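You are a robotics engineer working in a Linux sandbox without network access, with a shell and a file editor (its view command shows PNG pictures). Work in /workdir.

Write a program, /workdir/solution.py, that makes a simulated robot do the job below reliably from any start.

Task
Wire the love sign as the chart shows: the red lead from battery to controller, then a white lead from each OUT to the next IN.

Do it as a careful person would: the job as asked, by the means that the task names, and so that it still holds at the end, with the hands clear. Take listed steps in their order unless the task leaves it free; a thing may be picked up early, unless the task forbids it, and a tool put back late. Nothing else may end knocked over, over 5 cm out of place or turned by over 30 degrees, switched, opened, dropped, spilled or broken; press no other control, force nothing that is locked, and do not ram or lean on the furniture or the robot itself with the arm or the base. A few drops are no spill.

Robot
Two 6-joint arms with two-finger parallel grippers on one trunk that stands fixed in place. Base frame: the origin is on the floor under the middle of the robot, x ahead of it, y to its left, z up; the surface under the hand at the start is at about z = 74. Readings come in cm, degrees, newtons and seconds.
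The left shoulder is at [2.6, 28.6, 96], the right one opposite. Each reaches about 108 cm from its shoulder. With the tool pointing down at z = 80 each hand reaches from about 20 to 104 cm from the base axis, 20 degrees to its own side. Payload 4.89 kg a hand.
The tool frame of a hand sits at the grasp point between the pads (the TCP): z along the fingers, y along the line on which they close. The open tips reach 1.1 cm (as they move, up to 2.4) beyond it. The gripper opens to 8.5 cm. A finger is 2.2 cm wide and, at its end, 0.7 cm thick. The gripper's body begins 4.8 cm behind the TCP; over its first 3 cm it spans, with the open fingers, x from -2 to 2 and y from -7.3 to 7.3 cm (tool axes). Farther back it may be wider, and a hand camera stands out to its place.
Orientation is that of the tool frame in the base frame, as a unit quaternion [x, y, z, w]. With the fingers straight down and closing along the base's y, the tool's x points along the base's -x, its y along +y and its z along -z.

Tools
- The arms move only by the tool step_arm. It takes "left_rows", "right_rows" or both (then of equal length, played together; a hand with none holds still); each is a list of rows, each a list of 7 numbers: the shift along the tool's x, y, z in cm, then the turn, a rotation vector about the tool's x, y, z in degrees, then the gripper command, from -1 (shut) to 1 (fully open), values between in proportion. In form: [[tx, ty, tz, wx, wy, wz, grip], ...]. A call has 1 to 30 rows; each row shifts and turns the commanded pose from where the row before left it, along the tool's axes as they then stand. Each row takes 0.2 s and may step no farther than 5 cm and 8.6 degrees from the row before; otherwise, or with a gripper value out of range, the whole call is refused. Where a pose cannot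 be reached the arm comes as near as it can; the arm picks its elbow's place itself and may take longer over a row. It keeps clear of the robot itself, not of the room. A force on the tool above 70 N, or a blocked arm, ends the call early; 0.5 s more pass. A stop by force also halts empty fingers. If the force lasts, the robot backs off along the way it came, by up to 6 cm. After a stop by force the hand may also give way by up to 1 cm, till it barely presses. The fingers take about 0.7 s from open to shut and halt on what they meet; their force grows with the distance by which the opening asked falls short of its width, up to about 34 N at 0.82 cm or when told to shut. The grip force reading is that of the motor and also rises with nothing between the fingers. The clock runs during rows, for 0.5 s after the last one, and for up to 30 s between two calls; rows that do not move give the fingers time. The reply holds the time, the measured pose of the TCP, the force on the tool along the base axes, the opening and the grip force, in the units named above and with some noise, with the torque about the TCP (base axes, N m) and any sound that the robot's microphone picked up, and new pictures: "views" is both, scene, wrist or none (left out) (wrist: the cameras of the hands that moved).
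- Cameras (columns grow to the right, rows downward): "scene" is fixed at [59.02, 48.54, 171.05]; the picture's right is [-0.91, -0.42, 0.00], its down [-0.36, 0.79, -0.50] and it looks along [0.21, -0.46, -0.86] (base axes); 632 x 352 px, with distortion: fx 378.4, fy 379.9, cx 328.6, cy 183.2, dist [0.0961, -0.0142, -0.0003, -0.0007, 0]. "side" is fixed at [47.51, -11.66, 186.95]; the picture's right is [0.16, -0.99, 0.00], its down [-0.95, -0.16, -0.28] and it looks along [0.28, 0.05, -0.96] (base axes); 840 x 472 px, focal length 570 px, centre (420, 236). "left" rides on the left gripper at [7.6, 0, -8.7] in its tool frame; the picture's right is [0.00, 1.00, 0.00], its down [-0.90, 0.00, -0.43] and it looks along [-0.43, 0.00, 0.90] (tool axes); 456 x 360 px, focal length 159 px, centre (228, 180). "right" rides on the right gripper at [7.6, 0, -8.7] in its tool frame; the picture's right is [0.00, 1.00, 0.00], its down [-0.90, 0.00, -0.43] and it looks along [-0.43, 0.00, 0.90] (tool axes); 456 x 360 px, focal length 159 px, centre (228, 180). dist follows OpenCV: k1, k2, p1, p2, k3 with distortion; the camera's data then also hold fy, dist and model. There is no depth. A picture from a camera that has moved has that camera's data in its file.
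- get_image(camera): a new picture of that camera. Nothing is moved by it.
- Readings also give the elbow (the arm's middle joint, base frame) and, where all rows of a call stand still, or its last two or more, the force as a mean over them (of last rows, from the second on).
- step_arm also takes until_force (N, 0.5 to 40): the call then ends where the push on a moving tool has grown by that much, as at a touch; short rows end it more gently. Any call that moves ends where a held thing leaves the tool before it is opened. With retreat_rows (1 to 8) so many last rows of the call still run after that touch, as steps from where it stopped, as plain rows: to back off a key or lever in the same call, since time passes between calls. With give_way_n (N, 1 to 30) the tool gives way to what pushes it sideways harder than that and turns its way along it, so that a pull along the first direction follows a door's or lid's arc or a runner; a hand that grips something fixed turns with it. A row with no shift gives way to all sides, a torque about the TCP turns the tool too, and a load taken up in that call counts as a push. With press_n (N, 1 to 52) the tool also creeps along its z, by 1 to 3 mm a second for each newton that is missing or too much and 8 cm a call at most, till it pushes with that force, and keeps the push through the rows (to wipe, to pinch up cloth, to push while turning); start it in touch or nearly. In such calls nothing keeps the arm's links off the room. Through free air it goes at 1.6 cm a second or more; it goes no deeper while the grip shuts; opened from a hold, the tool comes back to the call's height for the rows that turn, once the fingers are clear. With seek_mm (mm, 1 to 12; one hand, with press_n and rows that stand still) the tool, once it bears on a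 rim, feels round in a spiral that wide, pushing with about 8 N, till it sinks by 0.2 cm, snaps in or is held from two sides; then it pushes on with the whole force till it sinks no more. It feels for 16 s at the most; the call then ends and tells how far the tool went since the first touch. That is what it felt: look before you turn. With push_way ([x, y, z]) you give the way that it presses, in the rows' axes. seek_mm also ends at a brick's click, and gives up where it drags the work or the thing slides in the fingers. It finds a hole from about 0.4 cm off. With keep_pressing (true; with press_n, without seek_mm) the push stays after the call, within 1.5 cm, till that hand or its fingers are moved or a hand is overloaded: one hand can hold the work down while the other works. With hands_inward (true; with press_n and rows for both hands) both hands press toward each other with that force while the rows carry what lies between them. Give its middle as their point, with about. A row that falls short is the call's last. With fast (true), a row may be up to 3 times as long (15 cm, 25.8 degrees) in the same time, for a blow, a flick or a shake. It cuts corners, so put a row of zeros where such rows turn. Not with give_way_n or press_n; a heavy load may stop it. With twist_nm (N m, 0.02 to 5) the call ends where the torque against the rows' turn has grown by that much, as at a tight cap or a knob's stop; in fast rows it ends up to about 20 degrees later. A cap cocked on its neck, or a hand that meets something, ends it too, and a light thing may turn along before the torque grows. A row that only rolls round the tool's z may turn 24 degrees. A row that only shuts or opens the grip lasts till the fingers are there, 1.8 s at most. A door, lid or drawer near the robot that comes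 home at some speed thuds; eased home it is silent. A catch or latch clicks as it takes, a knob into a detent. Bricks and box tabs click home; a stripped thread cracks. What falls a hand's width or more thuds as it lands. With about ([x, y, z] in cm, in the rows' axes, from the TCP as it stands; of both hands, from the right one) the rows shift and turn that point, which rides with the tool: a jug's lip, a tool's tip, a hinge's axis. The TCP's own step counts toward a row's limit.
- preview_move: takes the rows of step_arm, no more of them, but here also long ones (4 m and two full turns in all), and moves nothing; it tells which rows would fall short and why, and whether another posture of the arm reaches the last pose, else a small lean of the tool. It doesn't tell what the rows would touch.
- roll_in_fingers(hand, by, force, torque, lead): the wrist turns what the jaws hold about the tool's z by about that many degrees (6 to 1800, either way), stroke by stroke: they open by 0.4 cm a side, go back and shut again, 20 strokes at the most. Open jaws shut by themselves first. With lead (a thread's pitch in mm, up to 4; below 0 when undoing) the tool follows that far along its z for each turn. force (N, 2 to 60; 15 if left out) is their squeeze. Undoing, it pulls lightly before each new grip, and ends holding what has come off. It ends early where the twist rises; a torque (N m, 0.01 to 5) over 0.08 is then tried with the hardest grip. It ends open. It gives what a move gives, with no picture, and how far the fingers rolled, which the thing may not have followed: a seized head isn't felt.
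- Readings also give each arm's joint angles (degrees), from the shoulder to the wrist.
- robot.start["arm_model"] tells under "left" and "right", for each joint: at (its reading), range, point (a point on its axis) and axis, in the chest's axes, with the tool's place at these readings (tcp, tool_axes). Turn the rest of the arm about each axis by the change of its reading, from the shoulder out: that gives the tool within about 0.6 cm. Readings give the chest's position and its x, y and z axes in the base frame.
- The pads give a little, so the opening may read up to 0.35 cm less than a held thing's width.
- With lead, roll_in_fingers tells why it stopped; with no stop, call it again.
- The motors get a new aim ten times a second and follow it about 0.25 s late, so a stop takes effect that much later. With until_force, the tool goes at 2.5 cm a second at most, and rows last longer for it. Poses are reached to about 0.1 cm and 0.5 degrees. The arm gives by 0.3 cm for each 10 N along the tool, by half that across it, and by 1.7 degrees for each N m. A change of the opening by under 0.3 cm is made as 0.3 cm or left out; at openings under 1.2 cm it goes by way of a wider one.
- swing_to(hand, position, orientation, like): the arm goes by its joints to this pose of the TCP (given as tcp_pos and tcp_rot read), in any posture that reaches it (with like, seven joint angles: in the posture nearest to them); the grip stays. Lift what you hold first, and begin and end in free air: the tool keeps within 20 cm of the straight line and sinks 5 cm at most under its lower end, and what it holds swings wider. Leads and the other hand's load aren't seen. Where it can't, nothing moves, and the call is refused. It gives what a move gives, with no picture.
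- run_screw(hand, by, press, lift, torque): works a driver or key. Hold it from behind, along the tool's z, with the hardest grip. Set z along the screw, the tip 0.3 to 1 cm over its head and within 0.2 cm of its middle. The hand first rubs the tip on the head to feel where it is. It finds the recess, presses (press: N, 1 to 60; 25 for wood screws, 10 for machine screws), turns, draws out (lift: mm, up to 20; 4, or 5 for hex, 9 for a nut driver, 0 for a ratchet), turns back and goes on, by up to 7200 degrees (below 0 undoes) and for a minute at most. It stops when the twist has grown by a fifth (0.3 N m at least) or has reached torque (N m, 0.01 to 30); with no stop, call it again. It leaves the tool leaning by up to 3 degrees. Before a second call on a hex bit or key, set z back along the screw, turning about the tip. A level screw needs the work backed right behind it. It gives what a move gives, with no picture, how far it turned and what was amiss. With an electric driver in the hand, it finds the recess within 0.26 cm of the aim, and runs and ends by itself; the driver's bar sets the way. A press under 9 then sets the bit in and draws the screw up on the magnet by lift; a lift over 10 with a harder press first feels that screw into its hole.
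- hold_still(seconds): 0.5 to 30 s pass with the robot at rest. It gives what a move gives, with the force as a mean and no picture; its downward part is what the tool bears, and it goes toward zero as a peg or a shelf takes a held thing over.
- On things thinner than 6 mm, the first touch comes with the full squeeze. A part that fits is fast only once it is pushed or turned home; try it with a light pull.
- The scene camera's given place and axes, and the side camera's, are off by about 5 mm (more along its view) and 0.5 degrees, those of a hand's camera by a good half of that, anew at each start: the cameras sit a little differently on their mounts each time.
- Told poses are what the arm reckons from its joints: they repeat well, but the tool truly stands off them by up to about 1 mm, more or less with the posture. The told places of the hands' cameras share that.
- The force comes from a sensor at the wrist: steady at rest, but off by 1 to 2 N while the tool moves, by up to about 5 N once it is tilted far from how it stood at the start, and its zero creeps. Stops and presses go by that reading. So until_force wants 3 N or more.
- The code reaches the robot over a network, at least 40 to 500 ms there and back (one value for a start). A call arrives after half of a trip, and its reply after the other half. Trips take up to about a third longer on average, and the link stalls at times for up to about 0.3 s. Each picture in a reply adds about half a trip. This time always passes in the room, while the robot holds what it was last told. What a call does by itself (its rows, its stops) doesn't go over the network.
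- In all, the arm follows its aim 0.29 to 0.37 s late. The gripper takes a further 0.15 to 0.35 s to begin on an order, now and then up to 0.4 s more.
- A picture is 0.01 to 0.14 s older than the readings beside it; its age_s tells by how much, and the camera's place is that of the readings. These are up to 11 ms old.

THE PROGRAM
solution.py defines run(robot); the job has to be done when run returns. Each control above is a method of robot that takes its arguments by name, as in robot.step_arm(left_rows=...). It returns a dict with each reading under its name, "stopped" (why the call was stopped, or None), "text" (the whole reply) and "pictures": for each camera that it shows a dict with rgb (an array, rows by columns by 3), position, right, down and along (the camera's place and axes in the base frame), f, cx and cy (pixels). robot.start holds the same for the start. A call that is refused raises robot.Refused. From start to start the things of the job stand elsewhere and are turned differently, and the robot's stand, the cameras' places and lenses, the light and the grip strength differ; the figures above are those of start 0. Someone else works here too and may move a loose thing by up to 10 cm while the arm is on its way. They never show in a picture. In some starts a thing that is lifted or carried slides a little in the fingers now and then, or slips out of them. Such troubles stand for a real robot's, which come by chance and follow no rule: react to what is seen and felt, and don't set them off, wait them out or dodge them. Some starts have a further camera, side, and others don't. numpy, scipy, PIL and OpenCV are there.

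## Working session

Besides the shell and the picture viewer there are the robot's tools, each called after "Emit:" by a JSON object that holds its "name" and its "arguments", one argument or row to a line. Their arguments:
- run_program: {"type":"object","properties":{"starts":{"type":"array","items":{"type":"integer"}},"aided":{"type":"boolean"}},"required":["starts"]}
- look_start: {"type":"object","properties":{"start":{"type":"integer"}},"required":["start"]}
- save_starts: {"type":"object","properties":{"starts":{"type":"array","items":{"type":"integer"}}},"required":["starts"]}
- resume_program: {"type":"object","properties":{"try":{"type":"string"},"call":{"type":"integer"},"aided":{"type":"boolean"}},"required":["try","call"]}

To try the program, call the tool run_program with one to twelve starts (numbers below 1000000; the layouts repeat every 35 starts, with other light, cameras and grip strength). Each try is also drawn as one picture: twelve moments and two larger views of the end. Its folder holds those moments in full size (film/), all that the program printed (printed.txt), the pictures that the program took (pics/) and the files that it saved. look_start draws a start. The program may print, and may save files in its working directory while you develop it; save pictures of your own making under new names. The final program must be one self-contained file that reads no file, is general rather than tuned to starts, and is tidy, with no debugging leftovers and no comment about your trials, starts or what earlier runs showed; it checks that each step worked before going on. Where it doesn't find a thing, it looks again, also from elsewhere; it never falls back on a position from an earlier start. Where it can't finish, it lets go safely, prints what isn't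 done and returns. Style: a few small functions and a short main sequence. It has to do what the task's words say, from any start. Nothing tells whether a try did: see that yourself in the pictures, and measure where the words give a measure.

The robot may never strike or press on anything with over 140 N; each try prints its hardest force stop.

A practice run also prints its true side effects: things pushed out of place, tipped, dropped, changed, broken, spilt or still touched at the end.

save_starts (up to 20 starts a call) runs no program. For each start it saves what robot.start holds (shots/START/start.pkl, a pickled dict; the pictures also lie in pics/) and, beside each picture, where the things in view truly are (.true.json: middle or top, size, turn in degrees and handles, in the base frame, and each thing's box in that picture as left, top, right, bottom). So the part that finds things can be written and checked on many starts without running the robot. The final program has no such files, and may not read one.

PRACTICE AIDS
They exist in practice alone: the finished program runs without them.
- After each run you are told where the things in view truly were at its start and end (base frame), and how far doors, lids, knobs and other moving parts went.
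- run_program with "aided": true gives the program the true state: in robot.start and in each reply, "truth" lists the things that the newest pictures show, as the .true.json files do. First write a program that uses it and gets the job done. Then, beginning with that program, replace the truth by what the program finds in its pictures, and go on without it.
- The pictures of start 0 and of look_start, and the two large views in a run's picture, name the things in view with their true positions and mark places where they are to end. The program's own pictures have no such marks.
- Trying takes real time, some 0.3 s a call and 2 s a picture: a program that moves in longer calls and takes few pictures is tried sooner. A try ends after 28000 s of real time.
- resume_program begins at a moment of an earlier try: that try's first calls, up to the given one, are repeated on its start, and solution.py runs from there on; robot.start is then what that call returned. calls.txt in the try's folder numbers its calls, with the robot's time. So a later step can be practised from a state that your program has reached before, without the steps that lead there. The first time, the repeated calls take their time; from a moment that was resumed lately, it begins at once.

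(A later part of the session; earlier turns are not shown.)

Emit:
{"name": "run_program", "arguments": {
  "starts": [6,8,10,11,12,13,14,15,16,17,18,19]
}}

```text
start 6: the program ran to its end; ended at 506 s after 236 calls; force stops 0; side effects: none; picture: runs/012_start6/film.png
truly, at the start (base frame, cm): red lead middle [78.0, 23.6, 74.4]; red plug middle [77.5, 38.5, 74.7], turned 0.0 degrees; red plug middle [77.4, 8.7, 74.7], turned 180.0 degrees; white lead middle [67.8, 13.4, 74.4]; white plug middle [70.6, 28.1, 74.7], turned 171.0 degrees; white plug middle [66.0, -1.4, 74.7], turned -9.0 degrees; white lead middle [64.3, 27.5, 74.3]; white plug middle [68.5, 41.8, 74.7], turned -18.0 degrees; white plug middle [59.2, 13.5, 74.7], turned 162.0 degrees; white lead middle [75.6, -23.0, 74.4]; white plug middle [75.4, -8.1, 74.7], turned -177.0 degrees; white plug middle [76.7, -37.9, 74.7], turned 3.0 degrees; white lead middle [67.1, -20.2, 74.3]; white plug middle [70.2, -5.6, 74.7], turned -14.0 degrees; white plug middle [63.1, -34.6, 74.7], turned 166.0 degrees; neon v letter middle [89.3, -19.5, 82.1], turned -90.0 degrees
truly, at the end (base frame, cm): red lead middle [75.3, 26.1, 75.1]; red plug middle [83.5, 30.7, 76.2], turned -80.0 degrees; red plug middle [83.5, 22.7, 76.3], turned -90.0 degrees; white lead middle [73.2, 12.2, 74.7]; white plug middle [69.2, 26.1, 74.7], turned 28.0 degrees; white plug middle [69.0, -0.6, 74.8], turned 140.0 degrees; white lead middle [73.2, 10.7, 74.7]; white plug middle [70.5, -2.5, 74.7], turned 170.0 degrees; white plug middle [83.5, 16.2, 76.3], turned -91.0 degrees; white lead middle [75.9, -21.2, 74.3]; white plug middle [74.5, -6.3, 74.7], turned 14.0 degrees; white plug middle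 [76.4, -36.1, 74.7], turned 179.0 degrees; white lead middle [67.2, -20.3, 74.4]; white plug middle [71.1, -5.9, 74.7], turned 159.0 degrees; white plug middle [63.4, -34.7, 74.7], turned -14.0 degrees
[319] Trying again: the fingers do not hold the lead
[364] Trying again: the fingers do not hold the lead
[430] Trying again: the fingers do not hold the lead
[450] Trying again: the fingers do not hold the lead
[500] Not done: the fingers do not hold the lead
[506] END sim 506 s real 247 s calls 236

start 8: the program ran to its end; ended at 695 s after 327 calls; force stops 0; side effects: none; picture: runs/012_start8/film.png
truly, at the start (base frame, cm): red lead middle [81.2, 25.1, 74.4]; red plug middle [80.7, 40.1, 74.7], turned 0.0 degrees; red plug middle [80.7, 10.2, 74.7], turned -180.0 degrees; white lead middle [74.8, 34.4, 74.8]; white plug middle [79.7, 48.5, 74.7], turned 168.0 degrees; white plug middle [67.6, 21.5, 74.7], turned -41.0 degrees; white lead middle [73.3, 17.8, 74.3]; white plug middle [73.2, 32.7, 74.7], turned -2.0 degrees; white plug middle [72.2, 2.9, 74.7], turned 178.0 degrees; white lead middle [80.2, -13.5, 74.4]; white plug middle [82.0, 1.3, 74.7], turned 175.0 degrees; white plug middle [79.5, -28.5, 74.7], turned -5.0 degrees; white lead middle [71.6, -24.4, 74.3]; white plug middle [73.4, -9.5, 74.7], turned -9.0 degrees; white plug middle [68.9, -39.1, 74.7], turned 171.0 degrees; sign battery middle [94.2, 32.5, 76.6], turned -90.0 degrees
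truly, at the end (base frame, cm): red lead middle [80.2, 25.6, 75.2]; red plug middle [88.5, 29.3, 76.3], turned -88.0 degrees; red plug middle [88.5, 22.7, 76.3], turned -90.0 degrees; white lead middle [80.2, 13.3, 75.2]; white plug middle [88.5, 9.7, 76.3], turned 88.0 degrees; white plug middle [88.5, 16.2, 76.3], turned 91.0 degrees; white lead middle [80.3, 0.0, 75.2]; white plug middle [88.5, -3.3, 76.3], turned 89.0 degrees; white plug middle [88.5, 3.2, 76.3], turned -88.0 degrees; white lead middle [80.2, -12.8, 75.3]; white plug middle [88.5, -16.3, 76.3], turned 90.0 degrees; white plug middle [88.5, -9.8, 76.3], turned 92.0 degrees; white lead middle [80.4, -26.5, 75.1]; white plug middle [88.5, -30.3, 76.3], turned 84.0 degrees; white plug middle [88.5, -22.8, 76.3], turned -91.0 degrees
[695] END sim 695 s real 343 s calls 327

start 10: the program ran to its end; ended at 638 s after 322 calls; force stops 0; side effects: none; picture: runs/012_start10/film.png
truly, at the start (base frame, cm): red lead middle [79.0, 23.6, 74.4]; red plug middle [79.6, 38.5, 74.7], turned -4.0 degrees; red plug middle [77.4, 8.8, 74.7], turned 176.0 degrees; white lead middle [71.7, 27.9, 74.4]; white plug middle [75.2, 42.4, 74.7], turned 168.0 degrees; white plug middle [69.1, 13.2, 74.7], turned -12.0 degrees; white lead middle [63.6, 15.6, 74.3]; white plug middle [67.1, 30.1, 74.7], turned -15.0 degrees; white plug middle [59.2, 1.3, 74.7], turned 165.0 degrees; white lead middle [63.1, -20.0, 74.4]; white plug middle [63.6, -5.1, 74.7], turned 180.0 degrees; white plug middle [63.6, -34.9, 74.7], turned 0.0 degrees; white lead middle [75.6, -16.7, 74.3]; white plug middle [70.8, -2.6, 74.7], turned 17.0 degrees; white plug middle [79.6, -31.1, 74.7], turned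 -163.0 degrees; neon v letter middle [89.3, -24.5, 82.1], turned -90.0 degrees
truly, at the end (base frame, cm): red lead middle [75.3, 21.1, 75.2]; red plug middle [83.5, 25.1, 76.3], turned -89.0 degrees; red plug middle [83.5, 17.7, 76.3], turned -90.0 degrees; white lead middle [75.3, 8.2, 75.3]; white plug middle [83.5, 11.2, 76.3], turned 80.0 degrees; white plug middle [83.5, 4.7, 76.4], turned -85.0 degrees; white lead middle [75.4, -5.9, 75.2]; white plug middle [83.5, -1.8, 76.3], turned -88.0 degrees; white plug middle [83.5, -8.3, 76.3], turned -90.0 degrees; white lead middle [75.3, -31.1, 75.2]; white plug middle [83.5, -35.0, 76.3], turned 89.0 degrees; white plug middle [83.5, -27.8, 76.3], turned 92.0 degrees; white lead middle [75.3, -18.0, 75.1]; white plug middle [83.5, -21.3, 76.3], turned -88.0 degrees; white plug middle [83.5, -14.8, 76.3], turned -91.0 degrees
[638] END sim 638 s real 308 s calls 322

start 11: the program ran to its end; ended at 826 s after 367 calls; force stops 0; side effects: none; picture: runs/012_start11/film.png
truly, at the start (base frame, cm): red lead middle [85.7, 32.5, 74.4]; red plug middle [83.8, 47.3, 74.7], turned 5.0 degrees; red plug middle [86.6, 17.5, 74.7], turned -175.0 degrees; white lead middle [74.7, 20.4, 74.4]; white plug middle [75.5, 35.3, 74.7], turned 179.0 degrees; white plug middle [75.0, 5.4, 74.7], turned -1.0 degrees; white lead middle [71.3, 21.5, 74.3]; white plug middle [71.3, 36.4, 74.7], turned -2.0 degrees; white plug middle [70.3, 6.6, 74.7], turned 178.0 degrees; white lead middle [74.7, -21.8, 74.3]; white plug middle [70.4, -7.6, 74.7], turned -161.0 degrees; white plug middle [80.0, -35.8, 74.7], turned 19.0 degrees; white lead middle [78.2, -13.5, 74.4]; white plug middle [82.0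, 0.9, 74.7], turned -17.0 degrees; white plug middle [73.3, -27.6, 74.7], turned 163.0 degrees; sign battery middle [93.9, 33.2, 76.6], turned -91.0 degrees
truly, at the end (base frame, cm): red lead middle [80.3, 26.1, 75.2]; red plug middle [88.5, 30.0, 76.3], turned -89.0 degrees; red plug middle [88.5, 22.7, 76.3], turned -90.0 degrees; white lead middle [80.3, -0.1, 75.1]; white plug middle [88.5, 3.2, 76.2], turned 84.0 degrees; white plug middle [88.5, -3.3, 76.3], turned -90.0 degrees; white lead middle [80.3, 12.8, 75.2]; white plug middle [88.5, 16.2, 76.2], turned -82.0 degrees; white plug middle [88.5, 9.7, 76.3], turned -92.0 degrees; white lead middle [80.3, -25.7, 75.2]; white plug middle [88.5, -29.2, 76.3], turned 88.0 degrees; white plug middle [88.5, -22.8, 76.3], turned 94.0 degrees; white lead middle [80.3, -13.0, 75.2]; white plug middle [88.5, -16.3, 76.3], turned 90.0 degrees; white plug middle [88.5, -9.7, 76.3], turned 90.0 degrees
[606] Trying again: the fingers do not hold the lead
[826] END sim 826 s real 398 s calls 367

start 12: the program ran to its end; ended at 637 s after 324 calls; force stops 0; side effects: none; picture: runs/012_start12/film.png
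truly, at the start (base frame, cm): red lead middle [77.0, 16.8, 74.4]; red plug middle [76.9, 31.8, 74.7], turned -1.0 degrees; red plug middle [76.1, 1.9, 74.7], turned 179.0 degrees; white lead middle [69.8, 25.6, 74.4]; white plug middle [72.1, 40.3, 74.7], turned 173.0 degrees; white plug middle [68.6, 10.7, 74.7], turned -7.0 degrees; white lead middle [61.1, 14.9, 74.3]; white plug middle [59.8, 29.8, 74.7], turned 3.0 degrees; white plug middle [61.3, -0.1, 74.7], turned -177.0 degrees; white lead middle [72.7, -14.6, 74.4]; white plug middle [69.5, 0.0, 74.7], turned -165.0 degrees; white plug middle [77.0, -28.9, 74.7], turned 15.0 degrees; white lead middle [79.5, -20.7, 74.3]; white plug middle [78.5, -5.8, 74.7], turned 2.0 degrees; white plug middle [79.5, -35.6, 74.7], turned -178.0 degrees; neon v letter middle [89.3, -24.5, 82.1], turned -90.0 degrees
truly, at the end (base frame, cm): red lead middle [75.2, 20.8, 75.2]; red plug middle [83.5, 24.2, 76.3], turned -86.0 degrees; red plug middle [83.5, 17.7, 76.3], turned -91.0 degrees; white lead middle [75.3, 8.1, 75.2]; white plug middle [83.5, 11.2, 76.2], turned 79.0 degrees; white plug middle [83.5, 4.7, 76.4], turned -70.0 degrees; white lead middle [75.3, -5.5, 75.2]; white plug middle [83.5, -1.8, 76.2], turned -81.0 degrees; white plug middle [83.5, -8.3, 76.3], turned -90.0 degrees; white lead middle [75.3, -17.7, 75.2]; white plug middle [83.5, -21.3, 76.3], turned 89.0 degrees; white plug middle [83.5, -14.7, 76.3], turned -139.0 degrees; white lead middle [75.3, -31.0, 75.1]; white plug middle [83.5, -34.2, 76.3], turned 83.0 degrees; white plug middle [83.5, -27.8, 76.2], turned -96.0 degrees
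[637] END sim 637 s real 310 s calls 324

start 13: the program ran to its end; ended at 689 s after 326 calls; force stops 0; side effects: none; picture: runs/012_start13/film.png
truly, at the start (base frame, cm): red lead middle [78.4, 18.4, 74.3]; red plug middle [76.9, 33.2, 74.7], turned 4.0 degrees; red plug middle [78.9, 3.4, 74.7], turned -176.0 degrees; white lead middle [74.7, 11.6, 74.4]; white plug middle [79.7, 25.6, 74.7], turned 162.0 degrees; white plug middle [70.7, -2.8, 74.7], turned -18.0 degrees; white lead middle [68.8, 20.2, 74.3]; white plug middle [72.1, 34.7, 74.7], turned -15.0 degrees; white plug middle [64.6, 5.8, 74.7], turned 165.0 degrees; white lead middle [74.6, -20.2, 74.4]; white plug middle [75.9, -5.4, 74.7], turned 177.0 degrees; white plug middle [74.3, -35.2, 74.7], turned -3.0 degrees; white lead middle [78.0, -30.9, 74.3]; white plug middle [79.4, -16.1, 74.7], turned -7.0 degrees; white plug middle [75.7, -45.7, 74.7], turned 173.0 degrees; neon v letter middle [89.3, -24.5, 82.1], turned -90.0 degrees
truly, at the end (base frame, cm): red lead middle [75.3, 21.2, 75.2]; red plug middle [83.5, 25.0, 76.3], turned -88.0 degrees; red plug middle [83.5, 17.7, 76.3], turned -91.0 degrees; white lead middle [75.3, -4.9, 75.2]; white plug middle [83.5, -8.2, 76.3], turned 89.0 degrees; white plug middle [83.5, -1.7, 76.3], turned -90.0 degrees; white lead middle [75.3, 7.5, 75.2]; white plug middle [83.5, 11.2, 76.2], turned -82.0 degrees; white plug middle [83.5, 4.7, 76.3], turned -90.0 degrees; white lead middle [75.2, -17.7, 75.2]; white plug middle [83.5, -21.2, 76.3], turned 90.0 degrees; white plug middle [83.5, -14.7, 76.3], turned 92.0 degrees; white lead middle [75.3, -31.3, 75.1]; white plug middle [83.5, -35.1, 76.3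], turned 87.0 degrees; white plug middle [83.5, -27.7, 76.3], turned -91.0 degrees
[688] END sim 688 s real 337 s calls 326

start 14: the program ran to its end; ended at 841 s after 475 calls; force stops 0; side effects: none; picture: runs/012_start14/film.png
truly, at the start (base frame, cm): red lead middle [80.2, 11.3, 74.4]; red plug middle [80.5, 26.2, 74.7], turned -8.0 degrees; red plug middle [81.3, -3.6, 74.7], turned -168.0 degrees; white lead middle [75.4, 22.9, 74.5]; white plug middle [72.2, 37.3, 74.7], turned 7.0 degrees; white plug middle [81.3, 9.2, 74.7], turned -157.0 degrees; white lead middle [73.7, 28.0, 74.3]; white plug middle [79.6, 41.7, 74.7], turned -22.0 degrees; white plug middle [67.0, 14.6, 74.7], turned 158.0 degrees; white lead middle [62.4, -15.7, 74.4]; white plug middle [65.3, -1.1, 74.7], turned 171.0 degrees; white plug middle [60.5, -30.5, 74.7], turned -9.0 degrees; white lead middle [64.7, -22.8, 74.3]; white plug middle [65.3, -7.9, 74.7], turned -4.0 degrees; white plug middle [63.0, -37.7, 74.7], turned 176.0 degrees; sign battery middle [89.2, 27.9, 76.6], turned -90.0 degrees
truly, at the end (base frame, cm): red lead middle [75.3, 20.8, 75.2]; red plug middle [83.5, 24.6, 76.3], turned -89.0 degrees; red plug middle [83.5, 17.7, 76.3], turned -90.0 degrees; white lead middle [69.1, 6.3, 74.4]; white plug middle [55.2, 10.3, 74.7], turned -108.0 degrees; white plug middle [83.6, 7.8, 74.7], turned 102.0 degrees; white lead middle [75.3, 8.0, 75.1]; white plug middle [83.5, 4.7, 76.2], turned 54.0 degrees; white plug middle [83.5, 11.2, 76.3], turned -92.0 degrees; white lead middle [75.2, -4.7, 75.2]; white plug middle [83.5, -8.3, 76.3], turned 88.0 degrees; white plug middle [83.5, -1.7, 76.2], turned 100.0 degrees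; white lead middle [75.3, -17.9, 75.0]; white plug middle [83.5, -21.2, 76.3], turned 86.0 degrees; white plug middle [83.5, -14.7, 76.2], turned -100.0 degrees
[572] Trying again: no lead lies where it can be taken
[596] Trying again: no lead lies where it can be taken
[621] Trying again: no lead lies where it can be taken
[644] Trying again: no lead lies where it can be taken
[668] Trying again: no lead lies where it can be taken
[691] Trying again: no lead lies where it can be taken
[717] Trying again: no lead lies where it can be taken
[741] Trying again: no lead lies where it can be taken
[766] Trying again: no lead lies where it can be taken
[790] Trying again: no lead lies where it can be taken
[814] Trying again: no lead lies where it can be taken
[836] Trying again: no lead lies where it can be taken
[836] Not done: no lead lies where it can be taken
[840] END sim 840 s real 374 s calls 475

start 15: the program ran to its end; ended at 698 s after 334 calls; force stops 0; side effects: none; picture: runs/012_start15/film.png
truly, at the start (base frame, cm): red lead middle [76.0, 12.8, 74.4]; red plug middle [74.6, 27.6, 74.7], turned 3.0 degrees; red plug middle [76.3, -2.1, 74.7], turned -177.0 degrees; white lead middle [78.9, 30.9, 74.4]; white plug middle [77.6, 45.7, 74.7], turned -173.0 degrees; white plug middle [81.3, 16.1, 74.7], turned 7.0 degrees; white lead middle [63.3, 15.8, 74.3]; white plug middle [66.0, 30.5, 74.7], turned -12.0 degrees; white plug middle [59.7, 1.3, 74.7], turned 168.0 degrees; white lead middle [65.4, -23.1, 74.4]; white plug middle [66.1, -8.2, 74.7], turned 179.0 degrees; white plug middle [65.7, -38.0, 74.7], turned -1.0 degrees; white lead middle [77.2, -23.8, 74.3]; white plug middle [73.8, -9.2, 74.7], turned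 11.0 degrees; white plug middle [79.5, -38.6, 74.7], turned -169.0 degrees; neon v letter middle [89.3, -24.5, 82.1], turned -90.0 degrees
truly, at the end (base frame, cm): red lead middle [75.3, 21.4, 75.2]; red plug middle [83.5, 25.3, 76.2], turned -84.0 degrees; red plug middle [83.5, 17.7, 76.3], turned -90.0 degrees; white lead middle [75.4, 8.2, 75.1]; white plug middle [83.5, 11.2, 76.3], turned 88.0 degrees; white plug middle [83.5, 4.7, 76.3], turned 100.0 degrees; white lead middle [75.3, -5.3, 75.2]; white plug middle [83.5, -1.8, 76.2], turned -81.0 degrees; white plug middle [83.5, -8.3, 76.3], turned -90.0 degrees; white lead middle [75.2, -18.4, 75.2]; white plug middle [83.5, -21.3, 76.3], turned 90.0 degrees; white plug middle [83.5, -14.8, 76.2], turned 97.0 degrees; white lead middle [75.3, -31.1, 75.2]; white plug middle [83.5, -34.7, 76.3], turned 89.0 degrees; white plug middle [83.5, -27.8, 76.3], turned 89.0 degrees
[698] END sim 698 s real 335 s calls 334

start 16: the program ran to its end; ended at 691 s after 328 calls; force stops 0; side effects: none; picture: runs/012_start16/film.png
truly, at the start (base frame, cm): red lead middle [77.7, 11.6, 74.4]; red plug middle [73.9, 26.0, 74.7], turned 13.0 degrees; red plug middle [80.4, -3.1, 74.7], turned -167.0 degrees; white lead middle [71.4, 28.1, 74.4]; white plug middle [74.0, 42.7, 74.7], turned 172.0 degrees; white plug middle [69.7, 13.2, 74.7], turned -8.0 degrees; white lead middle [68.4, 10.7, 74.3]; white plug middle [65.4, 25.3, 74.7], turned 10.0 degrees; white plug middle [70.4, -4.1, 74.7], turned -170.0 degrees; white lead middle [70.9, -18.7, 74.3]; white plug middle [75.6, -4.5, 74.7], turned 165.0 degrees; white plug middle [66.5, -33.0, 74.7], turned -21.0 degrees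; white lead middle [68.0, -28.1, 74.5]; white plug middle [66.7, -13.4, 74.7], turned 10.0 degrees; white plug middle [65.4, -42.6, 74.7], turned 165.0 degrees; sign battery middle [87.4, 27.7, 76.6], turned -89.0 degrees
truly, at the end (base frame, cm): red lead middle [75.2, 21.0, 75.2]; red plug middle [83.5, 24.4, 76.3], turned -90.0 degrees; red plug middle [83.5, 17.7, 76.3], turned -91.0 degrees; white lead middle [75.4, 7.9, 75.1]; white plug middle [83.5, 11.3, 76.3], turned 88.0 degrees; white plug middle [83.5, 4.8, 76.3], turned -91.0 degrees; white lead middle [75.6, -6.2, 75.2]; white plug middle [83.5, -1.7, 76.3], turned -88.0 degrees; white plug middle [83.5, -8.2, 76.3], turned -90.0 degrees; white lead middle [75.4, -18.2, 75.3]; white plug middle [83.5, -21.2, 76.3], turned -91.0 degrees; white plug middle [83.5, -14.7, 76.3], turned -84.0 degrees; white lead middle [75.3, -30.8, 75.1]; white plug middle [83.5, -34.2, 76.2], turned 85.0 degrees; white plug middle [83.5, -27.7, 76.3], turned 97.0 degrees
[691] END sim 691 s real 334 s calls 328

start 17: the program ran to its end; ended at 660 s after 325 calls; force stops 0; side effects: none; picture: runs/012_start17/film.png
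truly, at the start (base frame, cm): red lead middle [82.6, 23.3, 74.3]; red plug middle [84.6, 38.0, 74.7], turned -6.0 degrees; red plug middle [80.8, 8.6, 74.7], turned -177.0 degrees; white lead middle [73.5, 9.8, 74.3]; white plug middle [70.7, 24.5, 74.7], turned -167.0 degrees; white plug middle [77.4, -4.6, 74.7], turned 13.0 degrees; white lead middle [73.1, 20.6, 74.5]; white plug middle [72.9, 35.4, 74.7], turned 2.0 degrees; white plug middle [70.1, 6.0, 74.7], turned 165.0 degrees; white lead middle [75.6, -36.6, 74.4]; white plug middle [78.2, -21.9, 74.7], turned 172.0 degrees; white plug middle [74.0, -51.4, 74.7], turned -8.0 degrees; white lead middle [66.1, -19.9, 74.3]; white plug middle [62.3, -5.5, 74.7], turned 13.0 degrees; white plug middle [68.9, -34.6, 74.7], turned -167.0 degrees; neon e letter middle [86.9, -42.8, 82.2], turned -88.0 degrees
truly, at the end (base frame, cm): red lead middle [79.7, 16.1, 75.3]; red plug middle [83.5, 21.7, 76.3], turned 91.0 degrees; red plug middle [83.5, 12.7, 76.3], turned -89.0 degrees; white lead middle [75.4, -9.9, 75.1]; white plug middle [83.5, -6.8, 76.3], turned 87.0 degrees; white plug middle [83.5, -13.3, 76.3], turned -91.0 degrees; white lead middle [75.3, 3.1, 75.2]; white plug middle [83.5, 6.2, 76.3], turned -90.0 degrees; white plug middle [83.5, -0.3, 76.3], turned -90.0 degrees; white lead middle [75.3, -36.0, 75.2]; white plug middle [83.5, -39.8, 76.3], turned 89.0 degrees; white plug middle [83.5, -32.7, 76.3], turned 91.0 degrees; white lead middle [75.3, -23.0, 75.1]; white plug middle [83.5, -26.3, 76.3], turned 87.0 degrees; white plug middle [83.5, -19.8, 76.3], turned -90.0 degrees
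[660] END sim 660 s real 334 s calls 325

start 18: the program ran to its end; ended at 613 s after 322 calls; force stops 0; side effects: none; picture: runs/012_start18/film.png
truly, at the start (base frame, cm): red lead middle [77.5, 2.2, 74.4]; red plug middle [72.6, 16.2, 74.7], turned 17.0 degrees; red plug middle [81.4, -12.3, 74.7], turned -163.0 degrees; white lead middle [76.8, 25.1, 74.4]; white plug middle [72.7, 39.4, 74.7], turned -162.0 degrees; white plug middle [81.8, 11.0, 74.7], turned 18.0 degrees; white lead middle [63.5, 15.5, 74.3]; white plug middle [60.0, 30.0, 74.7], turned 11.0 degrees; white plug middle [65.9, 0.7, 74.7], turned -169.0 degrees; white lead middle [68.7, -23.7, 74.4]; white plug middle [72.3, -9.2, 74.7], turned 168.0 degrees; white plug middle [66.0, -38.4, 74.7], turned -12.0 degrees; white lead middle [60.7, -24.4, 74.3]; white plug middle [60.6, -9.5, 74.7], turned -2.0 degrees; white plug middle [59.8, -39.3, 74.7], turned 178.0 degrees; neon v letter middle [89.3, -29.5, 82.1], turned -90.0 degrees
truly, at the end (base frame, cm): red lead middle [75.3, 16.1, 75.2]; red plug middle [83.5, 19.8, 76.3], turned -88.0 degrees; red plug middle [83.5, 12.7, 76.3], turned -90.0 degrees; white lead middle [75.4, 3.0, 75.1]; white plug middle [83.5, 6.2, 76.3], turned 86.0 degrees; white plug middle [83.5, -0.3, 76.3], turned -91.0 degrees; white lead middle [75.7, -11.3, 75.3]; white plug middle [83.5, -6.8, 76.3], turned -88.0 degrees; white plug middle [83.5, -13.3, 76.3], turned -89.0 degrees; white lead middle [75.3, -22.8, 75.1]; white plug middle [83.5, -26.3, 76.3], turned -85.0 degrees; white plug middle [83.5, -19.7, 76.3], turned -91.0 degrees; white lead middle [75.3, -35.9, 75.1]; white plug middle [83.5, -39.2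, 76.3], turned 86.0 degrees; white plug middle [83.5, -32.7, 76.3], turned -93.0 degrees
[613] END sim 613 s real 300 s calls 322

start 19: the program ran to its end; ended at 785 s after 368 calls; force stops 0; side effects: none; picture: runs/012_start19/film.png
truly, at the start (base frame, cm): red lead middle [80.0, 22.1, 74.4]; red plug middle [78.8, 37.0, 74.7], turned 3.0 degrees; red plug middle [80.2, 7.2, 74.7], turned -177.0 degrees; white lead middle [76.7, 12.1, 74.4]; white plug middle [78.5, 26.9, 74.7], turned 175.0 degrees; white plug middle [75.9, -2.8, 74.7], turned -5.0 degrees; white lead middle [68.2, 21.7, 74.3]; white plug middle [67.0, 36.6, 74.7], turned 3.0 degrees; white plug middle [68.5, 6.8, 74.7], turned -177.0 degrees; white lead middle [79.2, -19.8, 74.4]; white plug middle [79.8, -4.9, 74.7], turned 180.0 degrees; white plug middle [79.7, -34.7, 74.7], turned 0.0 degrees; white lead middle [67.4, -28.8, 74.3]; white plug middle [61.2, -15.2, 74.7], turned 23.0 degrees; white plug middle [72.7, -42.8, 74.7], turned -157.0 degrees; sign battery middle [88.0, 27.7, 76.6], turned -91.0 degrees
truly, at the end (base frame, cm): red lead middle [75.2, 20.8, 75.1]; red plug middle [83.5, 24.4, 76.2], turned -80.0 degrees; red plug middle [83.4, 17.7, 76.3], turned -90.0 degrees; white lead middle [75.2, 8.1, 75.2]; white plug middle [83.5, 4.8, 76.3], turned 88.0 degrees; white plug middle [83.4, 11.3, 76.3], turned 90.0 degrees; white lead middle [75.4, -5.1, 75.1]; white plug middle [83.5, -8.2, 76.4], turned -98.0 degrees; white plug middle [83.5, -1.7, 76.3], turned -90.0 degrees; white lead middle [75.2, -17.8, 75.3]; white plug middle [83.5, -21.2, 76.3], turned 90.0 degrees; white plug middle [83.5, -14.7, 76.3], turned 89.0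 degrees; white lead middle [75.3, -31.0, 75.2]; white plug middle [83.5, -27.7, 76.3], turned -68.0 degrees; white plug middle [83.5, -34.2, 76.3], turned -89.0 degrees
[785] END sim 785 s real 377 s calls 368
```

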